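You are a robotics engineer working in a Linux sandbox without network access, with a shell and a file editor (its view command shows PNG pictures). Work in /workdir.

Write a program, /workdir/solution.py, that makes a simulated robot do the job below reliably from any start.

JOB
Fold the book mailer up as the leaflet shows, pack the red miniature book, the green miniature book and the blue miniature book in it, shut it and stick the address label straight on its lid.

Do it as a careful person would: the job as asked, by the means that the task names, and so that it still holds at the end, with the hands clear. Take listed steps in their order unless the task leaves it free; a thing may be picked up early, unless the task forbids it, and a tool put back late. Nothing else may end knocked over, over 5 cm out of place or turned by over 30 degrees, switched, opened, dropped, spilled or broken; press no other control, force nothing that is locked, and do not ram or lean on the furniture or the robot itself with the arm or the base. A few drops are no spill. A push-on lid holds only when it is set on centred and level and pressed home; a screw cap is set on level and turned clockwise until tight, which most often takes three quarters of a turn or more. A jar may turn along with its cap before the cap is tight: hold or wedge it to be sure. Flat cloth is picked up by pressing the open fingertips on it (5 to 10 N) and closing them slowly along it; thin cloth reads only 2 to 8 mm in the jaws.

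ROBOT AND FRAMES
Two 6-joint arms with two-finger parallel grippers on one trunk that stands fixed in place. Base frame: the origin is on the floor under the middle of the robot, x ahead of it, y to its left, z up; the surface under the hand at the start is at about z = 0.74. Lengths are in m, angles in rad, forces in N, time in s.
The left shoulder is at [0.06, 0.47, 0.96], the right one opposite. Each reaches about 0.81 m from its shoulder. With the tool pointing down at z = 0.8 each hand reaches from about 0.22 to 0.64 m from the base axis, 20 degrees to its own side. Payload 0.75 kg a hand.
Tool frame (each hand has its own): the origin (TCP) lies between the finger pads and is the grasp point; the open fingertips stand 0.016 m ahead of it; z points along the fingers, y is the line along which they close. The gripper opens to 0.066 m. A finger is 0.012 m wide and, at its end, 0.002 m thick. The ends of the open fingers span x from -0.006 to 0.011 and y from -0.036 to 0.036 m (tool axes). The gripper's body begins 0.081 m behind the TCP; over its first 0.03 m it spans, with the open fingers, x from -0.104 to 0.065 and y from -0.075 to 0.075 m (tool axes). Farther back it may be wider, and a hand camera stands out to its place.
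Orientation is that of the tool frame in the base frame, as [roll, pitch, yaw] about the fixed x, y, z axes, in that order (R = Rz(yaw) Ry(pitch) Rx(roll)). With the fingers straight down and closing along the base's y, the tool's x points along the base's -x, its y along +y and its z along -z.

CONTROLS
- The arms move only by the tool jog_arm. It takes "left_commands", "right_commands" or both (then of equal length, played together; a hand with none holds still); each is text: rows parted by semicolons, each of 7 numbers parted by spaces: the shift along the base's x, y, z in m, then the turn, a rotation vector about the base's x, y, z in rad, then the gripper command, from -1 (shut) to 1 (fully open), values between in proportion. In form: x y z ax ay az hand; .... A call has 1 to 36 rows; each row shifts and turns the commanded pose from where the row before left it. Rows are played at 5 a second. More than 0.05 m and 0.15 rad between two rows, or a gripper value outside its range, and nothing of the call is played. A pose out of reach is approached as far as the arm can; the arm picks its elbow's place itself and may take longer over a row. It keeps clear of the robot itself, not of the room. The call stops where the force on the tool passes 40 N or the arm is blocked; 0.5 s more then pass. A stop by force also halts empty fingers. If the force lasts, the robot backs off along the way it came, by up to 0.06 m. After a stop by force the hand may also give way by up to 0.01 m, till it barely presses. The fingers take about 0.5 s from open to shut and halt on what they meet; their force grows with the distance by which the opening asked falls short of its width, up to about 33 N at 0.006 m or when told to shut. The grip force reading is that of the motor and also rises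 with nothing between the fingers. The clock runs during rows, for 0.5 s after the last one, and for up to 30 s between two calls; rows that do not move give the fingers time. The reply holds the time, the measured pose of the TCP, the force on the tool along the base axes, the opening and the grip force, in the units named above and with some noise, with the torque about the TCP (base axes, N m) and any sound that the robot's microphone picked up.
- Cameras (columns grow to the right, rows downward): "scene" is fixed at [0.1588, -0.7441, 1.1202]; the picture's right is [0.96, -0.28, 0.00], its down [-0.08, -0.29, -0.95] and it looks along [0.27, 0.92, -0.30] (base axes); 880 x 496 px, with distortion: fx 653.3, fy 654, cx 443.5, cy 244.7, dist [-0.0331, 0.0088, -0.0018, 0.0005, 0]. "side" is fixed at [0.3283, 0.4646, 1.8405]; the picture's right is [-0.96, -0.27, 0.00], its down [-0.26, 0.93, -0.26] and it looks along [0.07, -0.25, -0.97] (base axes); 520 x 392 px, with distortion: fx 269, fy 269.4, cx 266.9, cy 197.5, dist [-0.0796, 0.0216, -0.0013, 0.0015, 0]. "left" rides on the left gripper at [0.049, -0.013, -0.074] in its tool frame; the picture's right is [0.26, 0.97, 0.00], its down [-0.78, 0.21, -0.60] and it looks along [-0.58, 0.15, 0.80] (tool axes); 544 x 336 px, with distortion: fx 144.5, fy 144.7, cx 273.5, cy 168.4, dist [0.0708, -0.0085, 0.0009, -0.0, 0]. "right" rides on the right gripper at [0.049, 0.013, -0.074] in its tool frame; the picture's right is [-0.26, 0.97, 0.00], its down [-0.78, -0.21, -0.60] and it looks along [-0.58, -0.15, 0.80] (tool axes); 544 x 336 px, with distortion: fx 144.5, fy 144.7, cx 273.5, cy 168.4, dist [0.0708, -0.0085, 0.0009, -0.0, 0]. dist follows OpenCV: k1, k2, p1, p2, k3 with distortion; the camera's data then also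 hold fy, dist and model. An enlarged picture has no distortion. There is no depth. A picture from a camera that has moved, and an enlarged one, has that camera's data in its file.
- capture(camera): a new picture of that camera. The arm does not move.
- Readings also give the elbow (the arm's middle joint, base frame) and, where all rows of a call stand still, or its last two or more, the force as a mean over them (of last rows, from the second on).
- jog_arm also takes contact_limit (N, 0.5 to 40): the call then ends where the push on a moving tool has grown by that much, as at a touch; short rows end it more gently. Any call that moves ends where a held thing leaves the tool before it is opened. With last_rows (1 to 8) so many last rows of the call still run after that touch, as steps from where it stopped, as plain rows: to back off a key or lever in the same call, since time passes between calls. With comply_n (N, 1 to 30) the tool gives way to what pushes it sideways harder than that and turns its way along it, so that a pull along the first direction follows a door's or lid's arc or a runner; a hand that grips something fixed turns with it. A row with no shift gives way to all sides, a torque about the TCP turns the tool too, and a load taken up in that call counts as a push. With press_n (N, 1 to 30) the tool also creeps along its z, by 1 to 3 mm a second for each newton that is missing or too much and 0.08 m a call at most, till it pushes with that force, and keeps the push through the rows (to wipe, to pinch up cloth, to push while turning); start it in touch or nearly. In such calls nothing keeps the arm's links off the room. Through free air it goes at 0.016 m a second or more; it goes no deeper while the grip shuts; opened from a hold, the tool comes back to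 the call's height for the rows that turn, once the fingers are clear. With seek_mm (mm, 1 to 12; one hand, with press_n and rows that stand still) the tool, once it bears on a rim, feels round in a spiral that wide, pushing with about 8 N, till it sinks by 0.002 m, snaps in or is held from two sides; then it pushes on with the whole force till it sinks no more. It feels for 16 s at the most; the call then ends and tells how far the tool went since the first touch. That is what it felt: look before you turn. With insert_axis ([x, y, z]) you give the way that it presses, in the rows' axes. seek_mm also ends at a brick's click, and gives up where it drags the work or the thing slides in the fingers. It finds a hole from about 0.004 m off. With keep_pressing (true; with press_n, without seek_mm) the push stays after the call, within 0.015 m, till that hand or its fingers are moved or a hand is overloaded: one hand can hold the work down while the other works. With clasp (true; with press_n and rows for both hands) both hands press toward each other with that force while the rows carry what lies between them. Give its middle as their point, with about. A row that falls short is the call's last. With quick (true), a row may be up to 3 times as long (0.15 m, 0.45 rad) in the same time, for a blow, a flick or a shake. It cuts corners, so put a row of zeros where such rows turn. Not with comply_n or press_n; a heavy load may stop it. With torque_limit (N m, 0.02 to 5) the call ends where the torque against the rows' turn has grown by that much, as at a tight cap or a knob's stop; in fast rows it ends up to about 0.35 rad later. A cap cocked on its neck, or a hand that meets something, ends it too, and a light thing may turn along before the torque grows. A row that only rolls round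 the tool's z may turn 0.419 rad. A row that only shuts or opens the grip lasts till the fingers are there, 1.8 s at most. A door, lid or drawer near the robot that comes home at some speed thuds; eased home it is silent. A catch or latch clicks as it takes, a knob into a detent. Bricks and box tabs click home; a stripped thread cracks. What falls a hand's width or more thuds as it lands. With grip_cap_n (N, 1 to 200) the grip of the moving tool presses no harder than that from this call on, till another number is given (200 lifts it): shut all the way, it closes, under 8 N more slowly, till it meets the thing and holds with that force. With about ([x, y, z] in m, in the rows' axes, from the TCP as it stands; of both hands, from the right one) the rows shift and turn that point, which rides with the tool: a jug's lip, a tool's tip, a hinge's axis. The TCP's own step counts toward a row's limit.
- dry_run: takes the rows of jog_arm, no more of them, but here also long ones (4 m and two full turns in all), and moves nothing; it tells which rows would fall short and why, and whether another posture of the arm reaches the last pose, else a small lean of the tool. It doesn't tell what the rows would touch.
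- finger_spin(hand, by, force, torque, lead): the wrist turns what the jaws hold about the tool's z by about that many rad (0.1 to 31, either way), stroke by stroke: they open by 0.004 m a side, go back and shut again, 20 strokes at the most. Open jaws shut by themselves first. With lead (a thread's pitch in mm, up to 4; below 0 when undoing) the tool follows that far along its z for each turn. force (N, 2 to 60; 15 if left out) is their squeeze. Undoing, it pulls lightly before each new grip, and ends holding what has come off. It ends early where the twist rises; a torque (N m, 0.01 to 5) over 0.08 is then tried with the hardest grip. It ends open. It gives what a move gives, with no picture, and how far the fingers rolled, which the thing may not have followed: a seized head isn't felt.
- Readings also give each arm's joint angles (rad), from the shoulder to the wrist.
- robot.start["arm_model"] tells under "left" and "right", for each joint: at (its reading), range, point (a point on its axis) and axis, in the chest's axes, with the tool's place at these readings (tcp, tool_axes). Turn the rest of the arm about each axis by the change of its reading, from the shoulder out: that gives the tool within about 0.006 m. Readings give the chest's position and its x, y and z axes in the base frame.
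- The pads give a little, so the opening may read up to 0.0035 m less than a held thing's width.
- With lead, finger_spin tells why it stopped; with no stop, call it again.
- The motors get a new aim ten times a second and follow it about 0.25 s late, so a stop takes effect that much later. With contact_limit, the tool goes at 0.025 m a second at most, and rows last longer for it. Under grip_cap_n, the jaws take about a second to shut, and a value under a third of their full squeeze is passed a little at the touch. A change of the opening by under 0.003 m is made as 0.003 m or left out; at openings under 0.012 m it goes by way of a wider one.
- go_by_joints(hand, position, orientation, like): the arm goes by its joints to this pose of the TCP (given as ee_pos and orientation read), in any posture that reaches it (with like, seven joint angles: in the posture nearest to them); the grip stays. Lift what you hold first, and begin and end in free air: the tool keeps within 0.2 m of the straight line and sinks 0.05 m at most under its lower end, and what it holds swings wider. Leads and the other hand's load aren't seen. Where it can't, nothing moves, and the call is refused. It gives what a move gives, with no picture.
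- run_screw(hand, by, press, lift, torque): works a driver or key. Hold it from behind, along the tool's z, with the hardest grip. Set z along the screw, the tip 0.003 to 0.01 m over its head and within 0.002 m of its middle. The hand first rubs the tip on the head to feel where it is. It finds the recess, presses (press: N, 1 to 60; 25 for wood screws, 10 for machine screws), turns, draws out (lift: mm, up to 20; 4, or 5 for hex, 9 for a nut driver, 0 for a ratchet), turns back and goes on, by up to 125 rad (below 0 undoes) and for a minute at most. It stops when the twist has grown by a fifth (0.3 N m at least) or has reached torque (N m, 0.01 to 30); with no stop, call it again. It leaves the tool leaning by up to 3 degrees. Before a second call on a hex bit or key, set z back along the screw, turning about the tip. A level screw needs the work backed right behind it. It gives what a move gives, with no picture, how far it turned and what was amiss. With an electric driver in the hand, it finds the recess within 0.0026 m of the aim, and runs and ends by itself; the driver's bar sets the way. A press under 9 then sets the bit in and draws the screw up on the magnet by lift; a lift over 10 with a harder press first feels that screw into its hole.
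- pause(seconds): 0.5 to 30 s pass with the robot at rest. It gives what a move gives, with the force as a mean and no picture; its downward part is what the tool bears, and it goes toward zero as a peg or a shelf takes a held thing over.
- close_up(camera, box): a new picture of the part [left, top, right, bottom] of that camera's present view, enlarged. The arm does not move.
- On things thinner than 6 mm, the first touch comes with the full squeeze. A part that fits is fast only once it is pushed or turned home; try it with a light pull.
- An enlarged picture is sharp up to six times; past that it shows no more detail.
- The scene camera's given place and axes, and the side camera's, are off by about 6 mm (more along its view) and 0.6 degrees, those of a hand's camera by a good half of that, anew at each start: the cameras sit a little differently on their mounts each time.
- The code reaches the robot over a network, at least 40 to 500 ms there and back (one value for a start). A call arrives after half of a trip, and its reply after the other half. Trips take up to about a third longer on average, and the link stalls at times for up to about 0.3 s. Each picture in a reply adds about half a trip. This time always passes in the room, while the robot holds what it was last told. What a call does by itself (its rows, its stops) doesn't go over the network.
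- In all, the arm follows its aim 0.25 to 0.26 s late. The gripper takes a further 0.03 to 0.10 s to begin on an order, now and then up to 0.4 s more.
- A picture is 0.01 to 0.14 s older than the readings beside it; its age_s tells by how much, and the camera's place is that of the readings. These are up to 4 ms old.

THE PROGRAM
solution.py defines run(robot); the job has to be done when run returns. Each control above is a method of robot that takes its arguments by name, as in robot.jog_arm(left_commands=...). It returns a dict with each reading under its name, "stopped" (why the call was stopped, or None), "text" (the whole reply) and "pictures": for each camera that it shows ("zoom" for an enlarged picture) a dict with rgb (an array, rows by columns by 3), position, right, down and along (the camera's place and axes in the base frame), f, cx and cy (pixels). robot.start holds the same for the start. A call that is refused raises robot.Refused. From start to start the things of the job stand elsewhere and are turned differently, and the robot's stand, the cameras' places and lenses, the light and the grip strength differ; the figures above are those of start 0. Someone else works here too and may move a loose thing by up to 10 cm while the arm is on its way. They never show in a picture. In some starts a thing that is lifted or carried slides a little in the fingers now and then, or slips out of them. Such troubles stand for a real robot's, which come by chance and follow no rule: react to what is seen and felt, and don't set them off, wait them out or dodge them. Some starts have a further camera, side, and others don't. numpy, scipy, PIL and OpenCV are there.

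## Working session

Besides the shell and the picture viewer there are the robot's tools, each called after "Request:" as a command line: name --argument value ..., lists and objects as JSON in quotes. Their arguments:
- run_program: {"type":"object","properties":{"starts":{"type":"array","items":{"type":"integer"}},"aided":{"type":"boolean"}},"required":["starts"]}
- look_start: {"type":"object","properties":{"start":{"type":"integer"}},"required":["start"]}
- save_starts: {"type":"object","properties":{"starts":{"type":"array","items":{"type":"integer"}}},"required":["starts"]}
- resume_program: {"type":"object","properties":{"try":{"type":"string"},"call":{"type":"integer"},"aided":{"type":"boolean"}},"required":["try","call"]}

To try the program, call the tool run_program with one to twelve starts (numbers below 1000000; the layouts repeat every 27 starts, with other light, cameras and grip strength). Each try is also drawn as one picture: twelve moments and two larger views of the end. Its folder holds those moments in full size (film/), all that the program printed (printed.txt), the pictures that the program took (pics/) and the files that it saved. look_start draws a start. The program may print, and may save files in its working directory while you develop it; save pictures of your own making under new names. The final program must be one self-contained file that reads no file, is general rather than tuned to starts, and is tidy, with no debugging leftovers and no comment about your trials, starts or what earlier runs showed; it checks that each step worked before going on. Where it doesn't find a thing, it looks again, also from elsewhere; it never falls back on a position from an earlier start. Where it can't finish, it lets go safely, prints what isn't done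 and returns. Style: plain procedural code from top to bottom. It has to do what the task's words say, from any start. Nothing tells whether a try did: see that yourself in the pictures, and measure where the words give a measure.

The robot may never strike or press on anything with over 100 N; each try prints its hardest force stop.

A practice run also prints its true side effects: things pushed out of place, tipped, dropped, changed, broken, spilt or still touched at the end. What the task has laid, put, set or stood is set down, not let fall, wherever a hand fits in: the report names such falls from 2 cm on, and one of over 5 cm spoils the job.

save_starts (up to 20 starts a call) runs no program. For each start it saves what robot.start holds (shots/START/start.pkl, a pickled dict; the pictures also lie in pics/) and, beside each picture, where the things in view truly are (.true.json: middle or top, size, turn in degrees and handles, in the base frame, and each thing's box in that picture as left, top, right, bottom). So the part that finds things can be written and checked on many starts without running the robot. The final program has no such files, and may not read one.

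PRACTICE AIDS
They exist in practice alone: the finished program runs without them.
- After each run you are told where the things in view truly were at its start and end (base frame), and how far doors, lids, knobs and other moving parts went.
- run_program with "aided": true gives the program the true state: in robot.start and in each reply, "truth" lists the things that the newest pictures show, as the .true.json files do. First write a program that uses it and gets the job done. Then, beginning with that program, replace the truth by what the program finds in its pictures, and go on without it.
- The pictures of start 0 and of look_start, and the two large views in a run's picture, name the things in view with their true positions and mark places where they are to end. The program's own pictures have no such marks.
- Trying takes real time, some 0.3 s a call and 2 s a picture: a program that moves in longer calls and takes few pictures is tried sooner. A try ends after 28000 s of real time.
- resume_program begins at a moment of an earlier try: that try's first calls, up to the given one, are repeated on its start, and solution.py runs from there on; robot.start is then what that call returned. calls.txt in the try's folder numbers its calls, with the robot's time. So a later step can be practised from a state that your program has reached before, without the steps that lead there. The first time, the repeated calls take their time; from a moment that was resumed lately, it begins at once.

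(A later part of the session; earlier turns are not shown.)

```bash
cd /workdir && cat dev/a_head.py dev/b_arm.py dev/c_shape.py
```

```text
import re

import numpy as np
import cv2
from scipy.ndimage import map_coordinates
from scipy.optimize import least_squares, minimize
from scipy.spatial import cKDTree
from scipy.spatial.transform import Rotation

MM = 0.001
TABLE = 0.74
HANDS = ('left', 'right')
SIDE = {'left': -1, 'right': 1}
OTHER = {'left': 'right', 'right': 'left'}
UP = np.array([0.0, 0.0, 1.0])


class Trouble(Exception):
    """A step that could not be completed."""


def turn(vector):
    """Rotation matrix of a rotation vector."""
    return cv2.Rodrigues(np.array(vector, float))[0]


def turn_of(matrix):
    return Rotation.from_matrix(matrix).as_rotvec()


def about_z(angle):
    return turn([0, 0, angle])


def unit(v):
    v = np.asarray(v, float)
    return v / np.linalg.norm(v, axis=-1, keepdims=True)


def cross(a, b):
    return a[..., [1, 2, 0]] * b[..., [2, 0, 1]] - a[..., [2, 0, 1]] * b[..., [1, 2, 0]]


# ---------------------------------------------------------------- arms

JOINTS = [0, 1, 3, 4, 5, 6]
TIP = np.array([0.0035, 0.0, 0.017])
OPEN = 0.066
FRICTION = np.radians([0.22, 0.75, 0.5, 0.2, 0.25, 0.2])
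SAG = np.radians([0.0, 0.125, 0.06, 0.2, 0.2, 0.0])
STIFFNESS = np.array([72.0, 235.0, 275.0, 45.0, 108.0, 10.0])
PIVOT = np.array([0.35, 0.0, TABLE])
FREE = np.zeros(3)
FULL_GRIP = 200
NO_LOAD = np.zeros((0, 4))
S = {}


def chain(hand, q):
    """Tool pose, joint points and joint axes that the motors' angles q stand for."""
    m = S['model'][hand]
    R, t, points, axes = np.eye(3), np.zeros(3), [], []
    for a, p, dq in zip(m['axis'], m['point'], q - m['at']):
        axes.append(R @ a)
        points.append(R @ p + t)
        r = turn(a * dq)
        t, R = t + R @ (p - r @ p), R @ r
    return R @ m['tcp'] + t, R @ m['tool'], np.array(points), np.array(axes)


def solve(hand, p, R, q):
    """Motor angles near q for a read pose; None where it is out of reach."""
    q = q.copy()
    for _ in range(60):
        P, Q, points, axes = chain(hand, q)
        e = np.r_[p - P, 0.2 * turn_of(R @ Q.T)]
        if np.abs(e).max() < 2e-6:
            return q
        J = np.c_[cross(axes, P - points), 0.2 * axes].T
        dq = np.linalg.solve(J.T @ J + 1e-7 * np.eye(6), J.T @ e)
        q += dq * min(1.0, 0.3 / np.abs(dq).max())
    return None


def true_pose(hand, q, cal=None):
    """Tool pose at the motor angles q, corrected by the calibration."""
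    cal = S['cal'][hand] if cal is None else cal
    p, R = chain(hand, q + cal[:6])[:2]
    B = turn(cal[9:12])
    return B @ (p - PIVOT) + PIVOT + cal[6:9], B @ R


def true_solve(hand, p, R, q):
    cal = S['cal'][hand]
    B = turn(cal[9:12])
    q = solve(hand, B.T @ (p - PIVOT - cal[6:9]) + PIVOT, B.T @ R, q + cal[:6])
    if q is None:
        return None
    q -= cal[:6]
    low, high = S['model'][hand]['range'].T
    return q if np.all((q > low + 0.03) & (q < high - 0.03)) else None


def weight_torque(hand, q):
    p, R, points, axes = chain(hand, q)
    masses = [(0.8, (points[1] + points[2]) / 2, 1), (0.85, points[3], 2), (0.25, points[4], 3),
              (0.7, p - 0.11 * R[:, 2] - 0.015 * R[:, 0], 5)]
    torque = np.zeros(6)
    for mass, centre, last in masses:
        torque[:last + 1] += (cross(centre - points, -9.8 * mass * UP) * axes).sum(1)[:last + 1]
    return torque


def take_readings(reply):
    S['reply'] = reply
    for hand in HANDS:
        p = np.array(reply[hand + '_ee_pos'])
        R = Rotation.from_euler('xyz', reply[hand + '_orientation']).as_matrix()
        q = np.array(reply[hand + '_joint angles'])[JOINTS]
        fine = solve(hand, p, R, q)
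        S['q'][hand] = fine if fine is not None and np.abs(fine - q).max() < 0.01 else q
        S['read'][hand] = (p, R)


def start_arms(robot):
    start = robot.start
    S.update(robot=robot, model={}, q={}, read={}, aim={}, command={}, way={}, trim={}, cal={}, grip={}, cap={}, push={},
             load={}, pinch={}, reset=set(), unsure=set())
    for hand in HANDS:
        m = start['arm_model'][hand]
        U, _, V = np.linalg.svd(np.array(m['tool_axes']).T)
        chest = np.array(start['chest position']).round(3)
        S['model'][hand] = dict(axis=unit(np.array(m['axis'])[JOINTS]), point=np.array(m['point'])[JOINTS] + chest,
                                at=np.array(m['at'])[JOINTS], range=np.array(m['range'])[JOINTS],
                                tcp=np.array(m['tcp']) + chest, tool=U @ V)
        S['cal'][hand] = np.zeros(18)
        S['way'][hand] = np.zeros(6)
        S['trim'][hand] = np.zeros((2, 6))
        S['grip'][hand], S['cap'][hand], S['push'][hand], S['load'][hand] = OPEN, FULL_GRIP, FREE, NO_LOAD
    take_readings(start)


def jump(hand, q):
    """Go to the motor angles q by the joints, through free air."""
    p, R = chain(hand, q)[:2]
    like = np.zeros(7)
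    like[JOINTS] = q
    take_readings(S['robot'].go_by_joints(hand=hand, position=p.tolist(), like=like.tolist(),
                                          orientation=Rotation.from_matrix(R).as_euler('xyz').tolist()))
    S['command'][hand], S['aim'][hand] = (p, R), q.copy()
    S['way'][hand] = np.zeros(6)


def levers(hand, q):
    """Joint torques for each newton that the fingertips push with, along the base's axes."""
    p, R, points, axes = chain(hand, q)
    return cross(axes, p + R @ TIP - points)


def lead(hand, q, way, push):
    """How far the command has to lead the angles q against weight and friction, and to push."""
    trim = S['trim'][hand]
    return (-SAG * weight_torque(hand, q) + way * FRICTION + (trim[1] * (1 + way) + trim[0] * (1 - way)) / 2
            + levers(hand, q) @ push / STIFFNESS)


def felt(hand):
    """The push of the fingertips, reckoned from how far the joints lag behind their command."""
    q = S['q'][hand]
    command = solve(hand, *S['command'][hand], q)
    torque = (command - q - lead(hand, q, S['way'][hand], np.zeros(3))) * STIFFNESS
    noise = STIFFNESS * FRICTION
    return np.linalg.lstsq(levers(hand, q) / noise[:, None], torque / noise, rcond=None)[0]


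def row_text(hand, q, gap, push):
    """One row of a jog, from where the command stands to the motor angles q."""
    S['way'][hand] = np.clip(S['way'][hand] + (q - S['aim'][hand]) / np.radians(0.08), -1, 1)
    p, R = chain(hand, q + lead(hand, q, S['way'][hand], push))[:2]
    p0, R0 = S['command'][hand]
    shift, spin = p - p0, turn_of(R @ R0.T)
    part = 1 / max(1.0, np.linalg.norm(shift) / 0.049, np.linalg.norm(spin) / 0.149)
    shift, spin = (shift * part).round(6), (spin * part).round(6)
    S['command'][hand], S['aim'][hand] = (p0 + shift, turn(spin) @ R0), q
    S['grip'][hand], S['push'][hand] = gap, push
    return ' '.join('%.6f' % x for x in [*shift, *spin, 2 * gap / OPEN - 1])


def play(tracks, **options):
    """Play rows of (motor angles, opening, push) for one hand or both; returns why it stopped, or None."""
    count, first = max(len(rows) for rows in tracks.values()), 0
    while first < count:
        part = range(first, min(count, first + 36))
        playing = dict(tracks)
        for hand in S['reset'] if not options else ():
            playing.setdefault(hand, [(S['aim'][hand], S['grip'][hand], S['push'][hand])])
        reply = S['robot'].jog_arm(**{hand + '_commands': ';'.join(row_text(hand, *rows[min(k, len(rows) - 1)]) for k in part)
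                                      for hand, rows in playing.items()}, **options)
        take_readings(reply)
        S['reset'] -= set(playing)
        short = [hand for hand in playing if hand + ' hand out of reach' in reply['text']]
        why = reply['stopped'] or (short and 'the %s hand falls short' % short[0]) or None
        for hand in (HANDS if reply['stopped'] else short):
            S['command'][hand] = S['read'][hand]
            S['unsure'].add(hand)
            if hand in tracks or hand in short:
                S['aim'][hand], S['way'][hand], S['push'][hand] = S['q'][hand].copy(), np.zeros(6), FREE
            else:
                S['reset'].add(hand)
        if why and 'left the tool' in why:
            first += int(re.search(r'row (\d+)', why).group(1))
            first -= first == count and len(part) > 1
        elif why:
            return why
        else:
            first += 36
    return None


def recover(hand):
    """In free air after a stop: give the arm a command that is known exactly."""
    if hand in S['unsure']:
        q = S['q'][hand].copy()
        try:
            jump(hand, q + lead(hand, q, np.zeros(6), FREE))
        except S['robot'].Refused as refusal:
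            print('   refused', refusal)
            return
        S['aim'][hand], S['push'][hand] = q, FREE
        S['unsure'].discard(hand)


def settle(hands, within=0.7 * MM, tries=3):
    """In free air: correct the commands until the hands stand where they were sent."""
    for attempt in range(tries + 1):
        late = {}
        for hand in hands:
            aim, q = S['aim'][hand], S['q'][hand]
            miss = aim - q
            for j in np.flatnonzero(np.abs(S['way'][hand]) > 0.99):
                S['trim'][hand][int(S['way'][hand][j] > 0), j] += np.clip(0.7 * miss[j], -0.006, 0.006)
            if np.linalg.norm(chain(hand, aim)[0] - chain(hand, q)[0]) > within and attempt < tries:
                S['way'][hand] = np.where(np.abs(miss) > np.radians(0.06), np.sign(miss), S['way'][hand])
                late[hand] = [(aim, S['grip'][hand], FREE)] * 2
        if not late or play(late):
            return


def glide(hand, poses, speed=0.04, spin=0.5):
    """Rows that lead in straight lines through true tool poses (place, axes, opening, push), at speed m/s."""
    q = S['aim'][hand]
    p0, R0 = true_pose(hand, q)
    gap0, push0 = S['grip'][hand], S['push'][hand]
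    rows = []
    for p, R, gap, push in poses:
        swing = turn_of(R @ R0.T)
        n = max(1, int(np.ceil(5 * max(np.linalg.norm(p - p0) / speed, np.linalg.norm(swing) / spin,
                                       np.linalg.norm(push - push0) / 30) - 0.01)))
        for f in np.arange(1, n + 1) / n:
            q = true_solve(hand, p0 + f * (p - p0), turn(f * swing) @ R0, q)
            if q is None:
                raise Trouble('the %s hand cannot reach %s' % (hand, np.round(p, 3)))
            rows.append((q, gap0 + f * (gap - gap0), push0 + f * (push - push0)))
        p0, R0, gap0, push0 = p, R, gap, push
    return rows


def posture(hand, p, R):
    """Motor angles for a true tool pose, with the wrist bent downward."""
    shoulder = S['model'][hand]['point'][1]
    wrist = p - 0.2 * R[:, 2] - shoulder
    best = None
    for roll in (0.0, 1.3, -1.3):
        for twist in (0.0, 2.0, -2.0):
            seed = np.array([np.arctan2(wrist[1], wrist[0]) * SIDE[hand], 0.3, 1.4, roll, 1.0, twist])
            q = true_solve(hand, p, R, seed)
            if q is not None and q[4] > 0 and (best is None or abs(q[3]) < abs(best[3]) - 0.01):
                best = q
        if best is not None:
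            return best
    raise Trouble('the %s hand cannot reach %s' % (hand, np.round(p, 3)))


def swing(hand, q0, q1, gap):
    """Rows through free air: the tool goes straight while the wrist's joints turn evenly."""
    p0, p = true_pose(hand, q0)[0], true_pose(hand, q1)[0]
    fine = []
    for f in np.linspace(0, 1, 25):
        q = q0 + f * (q1 - q0)
        for _ in range(3):
            P, _, points, axes = chain(hand, q)
            J = cross(axes, P - points)[:3].T
            e = p0 + f * (p - p0) - true_pose(hand, q)[0]
            q[:3] += np.linalg.solve(J.T @ J + 1e-4 * np.eye(3), J.T @ e)
        fine.append(q)
    fine = np.array(fine)
    poses = [chain(hand, q)[:2] for q in fine]
    cost = [max(np.linalg.norm(b[0] - a[0]) / 0.03, np.linalg.norm(turn_of(b[1] @ a[1].T)) / 0.125, np.abs(dq).max() / 0.2)
            for a, b, dq in zip(poses, poses[1:], np.diff(fine, axis=0))]
    run = np.r_[0, np.cumsum(cost)] + np.arange(25) * 1e-6
    n = int(np.ceil(run[-1]))
    marks = np.r_[np.arange(1, n) / n, 1 - 0.4 / n, 1 - 0.1 / n, 1] * run[-1]
    return [(np.array([np.interp(m, run, fine[:, j]) for j in range(6)]), gap, FREE) for m in marks]


def pointing(azimuth, lean, roll=0.0):
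    """Tool axes: fingers down, leaning toward the azimuth, rolled about themselves (degrees)."""
    a, l, r = np.radians([azimuth, lean, roll])
    return about_z(a) @ turn([0, -l, 0]) @ np.diag([-1.0, 1.0, -1.0]) @ about_z(r)


# ---------------------------------------------------------------- the mailer's shape

HALF = 1.5 * MM


def make_panels():
    """The die-cut's panels, flat: u to the right, v toward the lid, in the card's middle plane."""
    panels = {}

    def add(name, parent, pivot, axis, outline):
        panels[name] = dict(parent=parent, pivot=np.array([*pivot, 0]) * MM, axis=np.array(axis, float),
                            outline=np.array(outline, float) * MM)

    def mirrored(half):
        return half + [(-u, v) for u, v in half[::-1]]

    notch = [(10.8 * np.cos(a), -114.3 + 11 * np.sin(a)) for a in np.radians([0, 30, 60, 88])]
    corner = [(64.3 + 23 * np.sin(a), 248 + 23 * np.cos(a)) for a in np.radians([0, 22.5, 45, 67.5, 90])]
    add('base', None, (0, 51.5), (-1, 0, 0), mirrored([(103.2, 51.5), (103.2, -51.5)]))
    add('front', 'base', (0, -51.5), (-1, 0, 0), mirrored([(100.2, -51.5), (100.2, -114.3)] + notch))
    add('back', 'base', (0, 51.5), (1, 0, 0), mirrored([(100.2, 114.6), (100.2, 51.5)]))
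    add('lid', 'back', (0, 114.6), (1, 0, 0), mirrored([(92.3, 214.3), (92.3, 114.6)]))
    add('tuck', 'lid', (0, 214.3), (1, 0, 0), mirrored(corner + [(87.3, 214.3)]))
    ear = [(100, 112.6), (122.8, 111), (147.3, 96.7), (147.3, 59.3), (143.4, 55), (100, 54.2)]
    for side, s in SIDE.items():
        for name, parent, outline in [
                ('back ear', 'back', ear),
                ('front ear', 'front', [(u, -v) for u, v in ear[::-1]]),
                ('outer', 'base', [(103.2, 51.5), (110, 52.9), (166.4, 52.9), (166.4, -52.9), (110, -52.9), (103.2, -51.5)]),
                ('top', side + ' outer', [(166.4, 48.7), (173.1, 48.7), (173.1, -48.7), (166.4, -48.7)]),
                ('inner', side + ' top', [(173.1, 48.6), (234.2, 45.7), (234.2, -45.7), (173.1, -48.6)]),
                ('wing', 'lid', [(92.1, 207.8), (146, 188.8), (146, 160), (138.4, 148), (128.5, 135), (118.6, 126.3),
                                 (110.2, 121.4), (100.2, 118.2), (92.1, 117.4)])]:
            add(side + ' ' + name, parent, (s * outline[0][0], 0), (0, -s, 0), [(s * u, v) for u, v in outline][::s])
    return panels


PANELS = make_panels()


def panel_frames(folds):
    """For each panel, the rotation and shift that take its flat points to where the folds put them."""
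    frames = {}
    for name, panel in PANELS.items():
        R, t = frames.get(panel['parent'], (np.eye(3), np.zeros(3)))
        r = turn(panel['axis'] * np.radians(folds.get(name, 0.0)))
        frames[name] = (R @ r, t + R @ (panel['pivot'] - r @ panel['pivot']))
    return frames


def box_frame(place=None):
    x, y, yaw = S['box'] if place is None else place
    return np.array([x, y, TABLE + HALF]), about_z(yaw)


def panel_points(outline, step=10 * MM):
    """Points that cover a flat panel."""
    x, y = np.meshgrid(*[np.arange(a, b, step) for a, b in zip(outline.min(0), outline.max(0))])
    inside = [p for p in np.c_[x.ravel(), y.ravel()] if cv2.pointPolygonTest(outline.astype('f4'), tuple(p), False) > 0]
    edges = [a + f * (b - a) for a, b in zip(outline, np.roll(outline, -1, 0))
             for f in np.arange(0, 1, step / np.linalg.norm(b - a))]
    return np.pad(np.array(inside + edges), ((0, 0), (0, 1)))


def panel_chart():
    """Which panel lies at each millimetre of the flat blank, whose base is at the chart's middle."""
    chart = np.full((601, 601), -1, 'i2')
    for k, panel in enumerate(PANELS.values()):
        cv2.fillPoly(chart, [np.round((panel['outline'] / MM + 300) * 16).astype('i4')], k, shift=4)
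    return chart


def panel_edges():
    """Points along the panels' edges: place, outward normal, own panel, and the panel beyond (-1 for none)."""
    edges = []
    for k, panel in enumerate(PANELS.values()):
        for a, b in zip(panel['outline'], np.roll(panel['outline'], -1, 0)):
            n = max(1, int(np.linalg.norm(b - a) / (4 * MM)))
            out = unit([a[1] - b[1], b[0] - a[0]])
            for x in a + (np.arange(n)[:, None] + 0.5) / n * (b - a):
                beyond = max(CHART[tuple(np.round(x / MM + d * out + 300).astype(int)[::-1])] for d in (2, 4))
                edges.append(([*x, 0], [*out, 0], k, beyond))
    return [np.array(column) for column in zip(*edges)]


def riders(name):
    """The panels that a crease carries along."""
    return [name] + [rider for child, panel in PANELS.items() if panel['parent'] == name for rider in riders(child)]


COVER = {name: panel_points(panel['outline']) for name, panel in PANELS.items()}
CHART = panel_chart()
EDGE, EDGE_OUT, EDGE_PANEL, EDGE_BEYOND = panel_edges()
CARRIES = np.array([[other in riders(name) for other in PANELS] for name in PANELS])


def card_points(folds):
    """Points all over the folded mailer, in its own axes."""
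    return np.concatenate([COVER[name] @ R.T + t for name, (R, t) in panel_frames(folds).items()])
```

```bash
cd /workdir && cat dev/d_way.py dev/e_cam.py
```

```text
# ---------------------------------------------------------------- ways through free air

FINGER_BALLS = np.array([(3.5, 1.5, 13, 5), (3.5, 5, 2, 9), (2, 10, -14, 15), (0, 14, -38, 23), (0, 14, -62, 24)]) * MM
HAND_BALLS = np.array([(0, y, -86, 25) for y in (-58, -29, 0, 29, 58)] + [
    (54, 0, -80, 27), (-55, 0, -115, 33), (-88, 0, -115, 33), (0, 0, -130, 50), (0, 0, -190, 38)]) * MM
ROBOT_STAND = dict(place=np.array([-0.13, 0.0, 0.0]), size=np.array([0.6, 1.6, 0.09]))


def tool_balls(gap):
    """The fingers and the gripper's body as balls in the tool's axes: x, y, z, radius."""
    finger = FINGER_BALLS + [0, gap / 2, 0, 0]
    return np.r_[finger, finger * [1, -1, 1, 1], HAND_BALLS]


def balls(hand, q, gap):
    """The hand with what it holds and the forearm as balls: middles and radii."""
    p, R = true_pose(hand, q)
    joints = chain(hand, q)[2]
    local = np.r_[tool_balls(gap), S['load'][hand]]
    forearm = joints[2] + np.linspace(0, 0.85, 7)[:, None] * (joints[4] - joints[2])
    return np.r_[p + local[:, :3] @ R.T, forearm], np.r_[local[:, 3], [0.032] * 7]


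def to_thing(points, thing):
    """Distances of points from an upright box that stands on the table."""
    x, y, yaw = thing['place']
    d = np.abs((points - [x, y, TABLE]) @ about_z(yaw)) - thing['size'] * [0.5, 0.5, 1]
    return np.linalg.norm(np.maximum(d, 0), axis=-1) + np.minimum(d.max(-1), 0)


def clearances(hand, rows):
    """For each row, how far the arm is from the mailer, the other arm, the table and what stands there."""
    middles, radii = map(np.array, zip(*[balls(hand, q, gap) for q, gap, _ in rows]))
    other, sizes = balls(OTHER[hand], S['aim'].get(OTHER[hand], S['q'][OTHER[hand]]), S['grip'][OTHER[hand]])
    o, B = box_frame()
    card = card_points(S['folds']) @ B.T + o
    gaps = [cKDTree(card).query(middles)[0] - 3 * MM, middles[..., 2] - TABLE, to_thing(middles, ROBOT_STAND) - 10 * MM,
            (np.linalg.norm(middles[..., None, :] - other, axis=-1) - sizes).min(-1) - 5 * MM]
    return (np.min(gaps + [to_thing(middles, thing) for thing in S['things'].values()], 0) - radii).min(1)


def route(hand, p, R, gap=None):
    """Rows to a tool pose: straight if that is clear, else by way of places higher up or farther out."""
    gap = S['grip'][hand] if gap is None else gap
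    q0, q1 = S['aim'][hand], posture(hand, p, R)
    ends = clearances(hand, [(q0, S['grip'][hand], FREE), (q1, gap, FREE)])

    def asides(q):
        P, Q = true_pose(hand, q)
        out = np.array([0, -SIDE[hand], 0.3])
        ways = [(0.0, q)]
        for shift in (0.04 * UP, -0.05 * Q[:, 2], 0.09 * UP, 0.1 * out, 0.15 * UP, 0.1 * out + 0.1 * UP, 0.2 * out,
                      0.18 * out + 0.14 * UP, 0.08 * UP - [0.08, 0, 0]):
            ways.append((np.linalg.norm(shift), true_solve(hand, P + shift, Q, q)))
        return [(length, aside) for length, aside in ways if aside is not None and aside[4] > 0.05]

    def margin(rows, first, last):
        """The least room to spare, where less is asked close to the ends of the way."""
        places = np.array([chain(hand, q)[0] for q, _, _ in rows])
        asked = [15 * MM + 0 * places[:, 0]]
        for q, room, counts in ((q0, ends[0], first), (q1, ends[1], last)):
            asked += [room - 3 * MM + 0.15 * np.linalg.norm(places - chain(hand, q)[0], axis=1)] * counts
        return (clearances(hand, rows) - np.min(asked, 0)).min()

    best = (-np.inf, None)
    for _, a, b in sorted(((da + db, a, b) for da, a in asides(q0) for db, b in asides(q1)), key=lambda way: way[0]):
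        stops = [q0] + [a] * (a is not q0) + [b] * (b is not q1) + [q1]
        rows = [row for start, end in zip(stops, stops[1:]) for row in swing(hand, start, end, gap)]
        room = margin(rows, 1, 1)
        if room > best[0] + 1 * MM:
            best = (room, rows)
        if room >= 0:
            break
    if best[0] < 0:
        print('   tight route', hand, best[0] / MM, ends / MM)
    return best[1]


def go(targets, exact=False):
    """Move the hands one after the other through free air to (place, axes[, opening])."""
    for hand, target in targets.items():
        recover(hand)
        stopped = play({hand: route(hand, *target[:3])})
        if stopped:
            raise Trouble(stopped)
    if exact:
        settle(list(targets))


def move(hand, *poses, **pace):
    """Lead a hand in straight lines through poses."""
    stopped = play({hand: glide(hand, poses, **pace)})
    if stopped:
        raise Trouble(stopped)


def press(hand, *poses, **pace):
    """Lead a hand through poses that press on something; a stop by force only shows that it presses."""
    play({hand: glide(hand, poses, **pace)})


def jaws(hand):
    return S['reply'][hand + '_finger_gap'] / MM


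def limit_grip(hand, force):
    if S['cap'][hand] != force:
        play({hand: [(S['aim'][hand], S['grip'][hand], S['push'][hand])]}, grip_cap_n=force)
        S['cap'][hand] = force


def drawn_back(target, by):
    """A pose drawn back along the fingers by so many mm."""
    return target[0] - by * MM * target[1][:, 2], target[1], target[2], FREE


def aimed(hand):
    return (*true_pose(hand, S['aim'][hand]), S['grip'][hand], FREE)


def withdraw(hand, by):
    move(hand, drawn_back(aimed(hand), by), speed=0.12)


def unload(*hands, rise=18):
    """Take the push off the fingertips, then lift them straight up."""
    rows = {}
    for hand in hands:
        p, R, gap, _ = aimed(hand)
        p = np.r_[true_pose(hand, S['q'][hand])[0][:2], p[2]]
        rows[hand] = glide(hand, [(p + height * MM * UP, R, gap, FREE) for height in (0, 4, rise)], 0.1)
    play(rows)


def let_go(hand, gap=40, by=60):
    """Take the push off, open the fingers and draw them back."""
    p, R, grip, _ = aimed(hand)
    move(hand, (p, R, grip, FREE), *[(p, R, gap * MM, FREE)] * 3)
    S['pinch'].pop(hand, None)
    withdraw(hand, by)


# ---------------------------------------------------------------- poses on the mailer
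# Steps are written for the right hand, in mm from the middle of the base, and mirrored for the left.


def own_side(hand, place=None):
    """The mailer's origin on the table and its axes, mirrored so that u points to this hand's side."""
    o, B = box_frame(place)
    return o - HALF * UP, B * [SIDE[hand], 1, 1]


def pose(hand, point, axes, gap=0.0, finger=0, push=(0, 0, 0), place=None):
    """Tool pose with the fingertips (or one of them) at a point (u, v, height) on the hand's own side."""
    o, B = own_side(hand, place)
    R = B @ axes
    return (o + B @ np.array(point, float) * MM - R @ (TIP + [0, finger * gap * MM / 2, 0]), R * [1, SIDE[hand], 1],
            gap * MM, B @ np.array(push, float))


def tip_of(hand, target, finger=0):
    o, B = own_side(hand)
    return B.T @ (target[0] + target[1] @ (TIP + [0, SIDE[hand] * finger * target[2] / 2, 0]) - o) / MM


def tip(hand, finger=0):
    """Where the fingertips (or one of them) are: u, v and height in mm, on the hand's own side."""
    return tip_of(hand, (*true_pose(hand, S['q'][hand]), S['grip'][hand]), finger)


def lower_finger(axes):
    return -np.sign(axes[2, 1])


def swung(name, angle, point):
    """Where a point (u, v, height in mm) of the flat blank gets to as one crease folds, and the turn."""
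    panel = PANELS[name]
    r, pivot = turn(panel['axis'] * np.radians(angle)), (panel['pivot'] + HALF * UP) / MM
    return pivot + r @ (np.array(point, float) - pivot), r


def facing(along, closing):
    """Tool axes with the fingers along one direction and closing as nearly as possible along another."""
    z = unit(along)
    x = unit(cross(np.asarray(closing, float), z))
    return np.array([x, cross(z, x), z]).T


def follow(hand, path, start, end, finger=0, speed=0.05, within=1.0, stray=None):
    """Lead a fingertip along path(angle) until it has truly come to the end; False if it does not."""
    goal = tip_of(hand, path(end), finger)
    tangent = tip_of(hand, path(end + 0.5), finger) - tip_of(hand, path(end - 0.5), finger)
    aim = end
    for _ in range(5):
        move(hand, *[path(a) for a in np.linspace(start, aim, 2 + int(abs(aim - start) / 6))[1:]], speed=speed)
        miss = goal - tip(hand, finger)
        lag = miss @ tangent / (tangent @ tangent)
        if stray is not None and miss @ stray < -1:
            return False
        if lag < within:
            return True
        start, aim = aim, min(aim + 1.3 * lag, end + 35)
    return lag < 3 * within


# ---------------------------------------------------------------- cameras

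CARD_WARMER = 0.11


def pixels(pic, c):
    """Pixels of points given in the camera's axes."""
    x = c[..., :2] / np.maximum(c[..., 2:], 1e-3)
    if 'dist' in pic:
        k1, k2, p1, p2, _ = pic['dist']
        a, b = x[..., 0], x[..., 1]
        r2 = np.minimum(a * a + b * b, 5)
        k = 1 + k1 * r2 + k2 * r2 * r2
        x = np.stack([a * k + 2 * p1 * a * b + p2 * (r2 + 2 * a * a), b * k + p1 * (r2 + 2 * b * b) + 2 * p2 * a * b], -1)
    return x * [pic['f'], pic.get('fy', pic['f'])] + [pic['cx'], pic['cy']]


def rays(pic, xy):
    """Directions, in the camera's axes, of the rays through pixels."""
    lens = np.array([[pic['f'], 0, pic['cx']], [0, pic.get('fy', pic['f']), pic['cy']], [0, 0, 1]])
    x = cv2.undistortPoints(xy.reshape(-1, 1, 2).astype('f8'), lens, np.array(pic.get('dist', [0] * 5), float))[:, 0]
    return unit(np.c_[x, np.ones(len(x))])


def given_pose(pic):
    U, _, V = np.linalg.svd(np.array([pic['right'], pic['down'], pic['along']]).T)
    return np.array(pic['position'], float), U @ V


def camera_pose(pic, cal=None):
    """Where the camera truly was, by the calibration."""
    name = pic['camera']
    cal = S['cal'][name] if cal is None else cal
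    if name not in HANDS:
        p, R = given_pose(pic)
        return p + cal[:3], turn(cal[3:]) @ R
    p, R = true_pose(name, pic['q'][name], cal)
    offset, axes = S['mount'][name]
    return p + R @ (offset + cal[12:15]), R @ turn(cal[15:18]) @ axes


def sample(image, xy, outside=0.0):
    return map_coordinates(image, [xy[..., 1], xy[..., 0]], order=1, mode='constant', cval=outside)


def sample_at(pic, image, points, outside=0.0):
    """The image's values where the points appear in it."""
    p, R = camera_pose(pic)
    c = (points - p) @ R
    return np.where(c[..., 2] > 0.35 * np.linalg.norm(c, axis=-1), sample(image, pixels(pic, c), outside), outside)


def colours(pic, blur=0.7):
    """Brightness, and how much redder and how much less blue than the bare table each pixel is."""
    red, green, blue = cv2.split(cv2.GaussianBlur(pic['rgb'].astype('f4'), (0, 0), blur))
    warm, yellow = S['tint'].get(pic['camera'], (0, 0))
    return np.maximum(red, np.maximum(green, blue)), (red - green) / (red + green + 10) - warm, (green - blue) / (green + blue + 10) - yellow


def card_or_table(pic):
    """For each pixel: 1 for card, -1 for the table, 0 where it is too dark or too colourful to tell."""
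    bright, warm, yellow = colours(pic, 1.0)
    sure = np.clip((bright - 30) / 25, 0, 1) * np.clip((0.22 - yellow) / 0.05, 0, 1) * np.clip((0.2 - np.abs(warm - 0.05)) / 0.04, 0, 1)
    return np.clip((warm - CARD_WARMER / 2) / 0.03, -1, 1) * sure


def arm_depth(pic):
    """For each pixel, the distance to the arms, where they are in view."""
    height, width = pic['rgb'].shape[:2]
    grid = np.stack(np.meshgrid(np.arange(1.5, width, 4), np.arange(1.5, height, 4)), -1)
    p, R = camera_pose(pic)
    middles, radii = [], []
    for hand in HANDS:
        count = 2 * len(FINGER_BALLS) if hand == pic['camera'] else None
        for column, values in zip((middles, radii), balls(hand, pic['q'][hand], pic['gap'][hand])):
            column.extend(values[:count])
    c, radii = (np.array(middles) - p) @ R, np.array(radii) * 1.1
    along = rays(pic, grid) @ c.T
    depth = np.where(((c * c).sum(1) - along ** 2 < radii ** 2) & (along > 0), along, 9).min(1).reshape(grid.shape[:2])
    return cv2.resize(cv2.erode(depth.astype('f4'), np.ones((3, 3))), (width, height), interpolation=cv2.INTER_NEAREST)


def note_arms(pic, name):
    """Note in a picture which camera took it and how the arms stood."""
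    pic.update(camera=name, q=dict(S['q']), gap={hand: S['reply'][hand + '_finger_gap'] for hand in HANDS})
    if name in HANDS:
        p, R = given_pose(pic)
        offset, axes = S['mount'][name]
        q = solve(name, p - R @ axes.T @ offset, R @ axes.T, S['q'][name])
        pic['q'][name] = S['q'][name] if q is None else q
    return pic


def start_cameras(start):
    """Note how the cameras are mounted, and the colour that the table has in each."""
    S.update(mount={}, tint={}, lens={})
    table = np.stack(np.meshgrid(np.arange(0.3, 0.62, 0.005), np.arange(-0.45, 0.62, 0.005), TABLE), -1)
    for name, pic in start['pictures'].items():
        if name in HANDS:
            p, R = given_pose(pic)
            P, Q = S['read'][name]
            S['mount'][name] = (Q.T @ (p - P), Q.T @ R)
        else:
            S['cal'][name] = np.zeros(6)
        S['lens'][name] = dict(note_arms(pic, name))
        bright, warm, yellow = [sample_at(pic, image, table) for image in colours(pic, 1.5)]
        lit = bright > 50
        greener = lit & (warm <= np.percentile(warm[lit], 60))
        S['tint'][name] = np.array([np.median(warm[greener]), np.median(yellow[greener])], 'f4')


def look(name, points=None):
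    """A new picture; enlarged round the points where they take up little of the camera's view."""
    if points is not None:
        lens = dict(S['lens'][name], q=S['q'])
        p, R = camera_pose(lens)
        xy = pixels(lens, (points - p) @ R)
        size = np.array(lens['rgb'].shape[1::-1])
        low, high = np.clip(xy.min(0), 0, size), np.clip(xy.max(0), 0, size)
        half = max(((high - low) / size).max(), 0.25) * size / 2
        if half[0] < 0.33 * size[0]:
            middle = np.clip((low + high) / 2, half, size - half)
            box = [int(x) for x in (*(middle - half), *(middle + half))]
            return note_arms(S['robot'].close_up(camera=name, box=box)['pictures']['zoom'], name)
    return note_arms(S['robot'].capture(camera=name)['pictures'][name], name)


def find_shape(views, outlines, z, low, high, cell, yaws):
    """Where between two corners flat outlines at a height best match views (picture, likeness): place and score."""
    radius = int(max(np.linalg.norm(outline, axis=1).max() for outline in outlines) / cell) + 6
    x, y = np.meshgrid(*[np.arange(a - radius * cell, b + (radius + 1) * cell, cell) for a, b in zip(low, high)])
    total = sum(sample_at(pic, likeness, np.dstack([x, y, np.full_like(x, z)])) for pic, likeness in views).astype('f4')
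    best = (-np.inf, None)
    for yaw in yaws:
        shape = np.zeros((2 * radius + 1,) * 2, 'u1')
        for outline in outlines:
            corners = outline @ about_z(yaw)[:2, :2].T / cell + radius
            cv2.fillPoly(shape, [np.round(corners * 16).astype('i4')], 1, shift=4)
        template = (2.0 * shape - cv2.dilate(shape, np.ones((11, 11)))) / shape.sum()
        _, score, _, at = cv2.minMaxLoc(cv2.matchTemplate(total, template.astype('f4'), cv2.TM_CCORR))
        if score > best[0]:
            best = (score, np.array([x[0, at[0] + radius], y[at[1] + radius, 0], yaw]))
    return best[1], best[0]


def edge_profile(image, x, across, span):
    """The image's values along lines across an edge, in half-pixel steps."""
    steps = np.arange(-span, span + 0.1, 0.5)
    return sample(image, x[:, None] + steps[:, None] * across[:, None], np.nan)


def strongest(strength, span):
    """For each line of edge strengths: where the peak lies, in pixels from the middle, and its height."""
    rows, i = np.arange(len(strength)), strength[:, 1:-1].argmax(1) + 1
    a, b, c = strength[rows, i - 1], strength[rows, i], strength[rows, i + 1]
    return (i + np.clip(0.5 * (a - c) / (a - 2 * b + c - 1e-6), -1, 1)) / 2 - span, b


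def outline_drop(pic, x, across, span):
    """How sharply card gives way to table along lines across an edge."""
    redness = edge_profile(pic['redness'], x, across, span + 0.5)
    card = edge_profile(pic['card'], x, across, span + 3)
    return np.nan_to_num((redness[:, :-2] - redness[:, 2:]) * (card[:, :-12] > 0.2) * (card[:, 12:] < -0.2))


def mark_card(pic):
    red, green, blue = cv2.split(cv2.GaussianBlur(pic['rgb'].astype('f4'), (0, 0), 0.7))
    pic.update(card=card_or_table(pic), redness=red - 0.4 * (green + blue), light=np.log(red + green + blue + 40))
```

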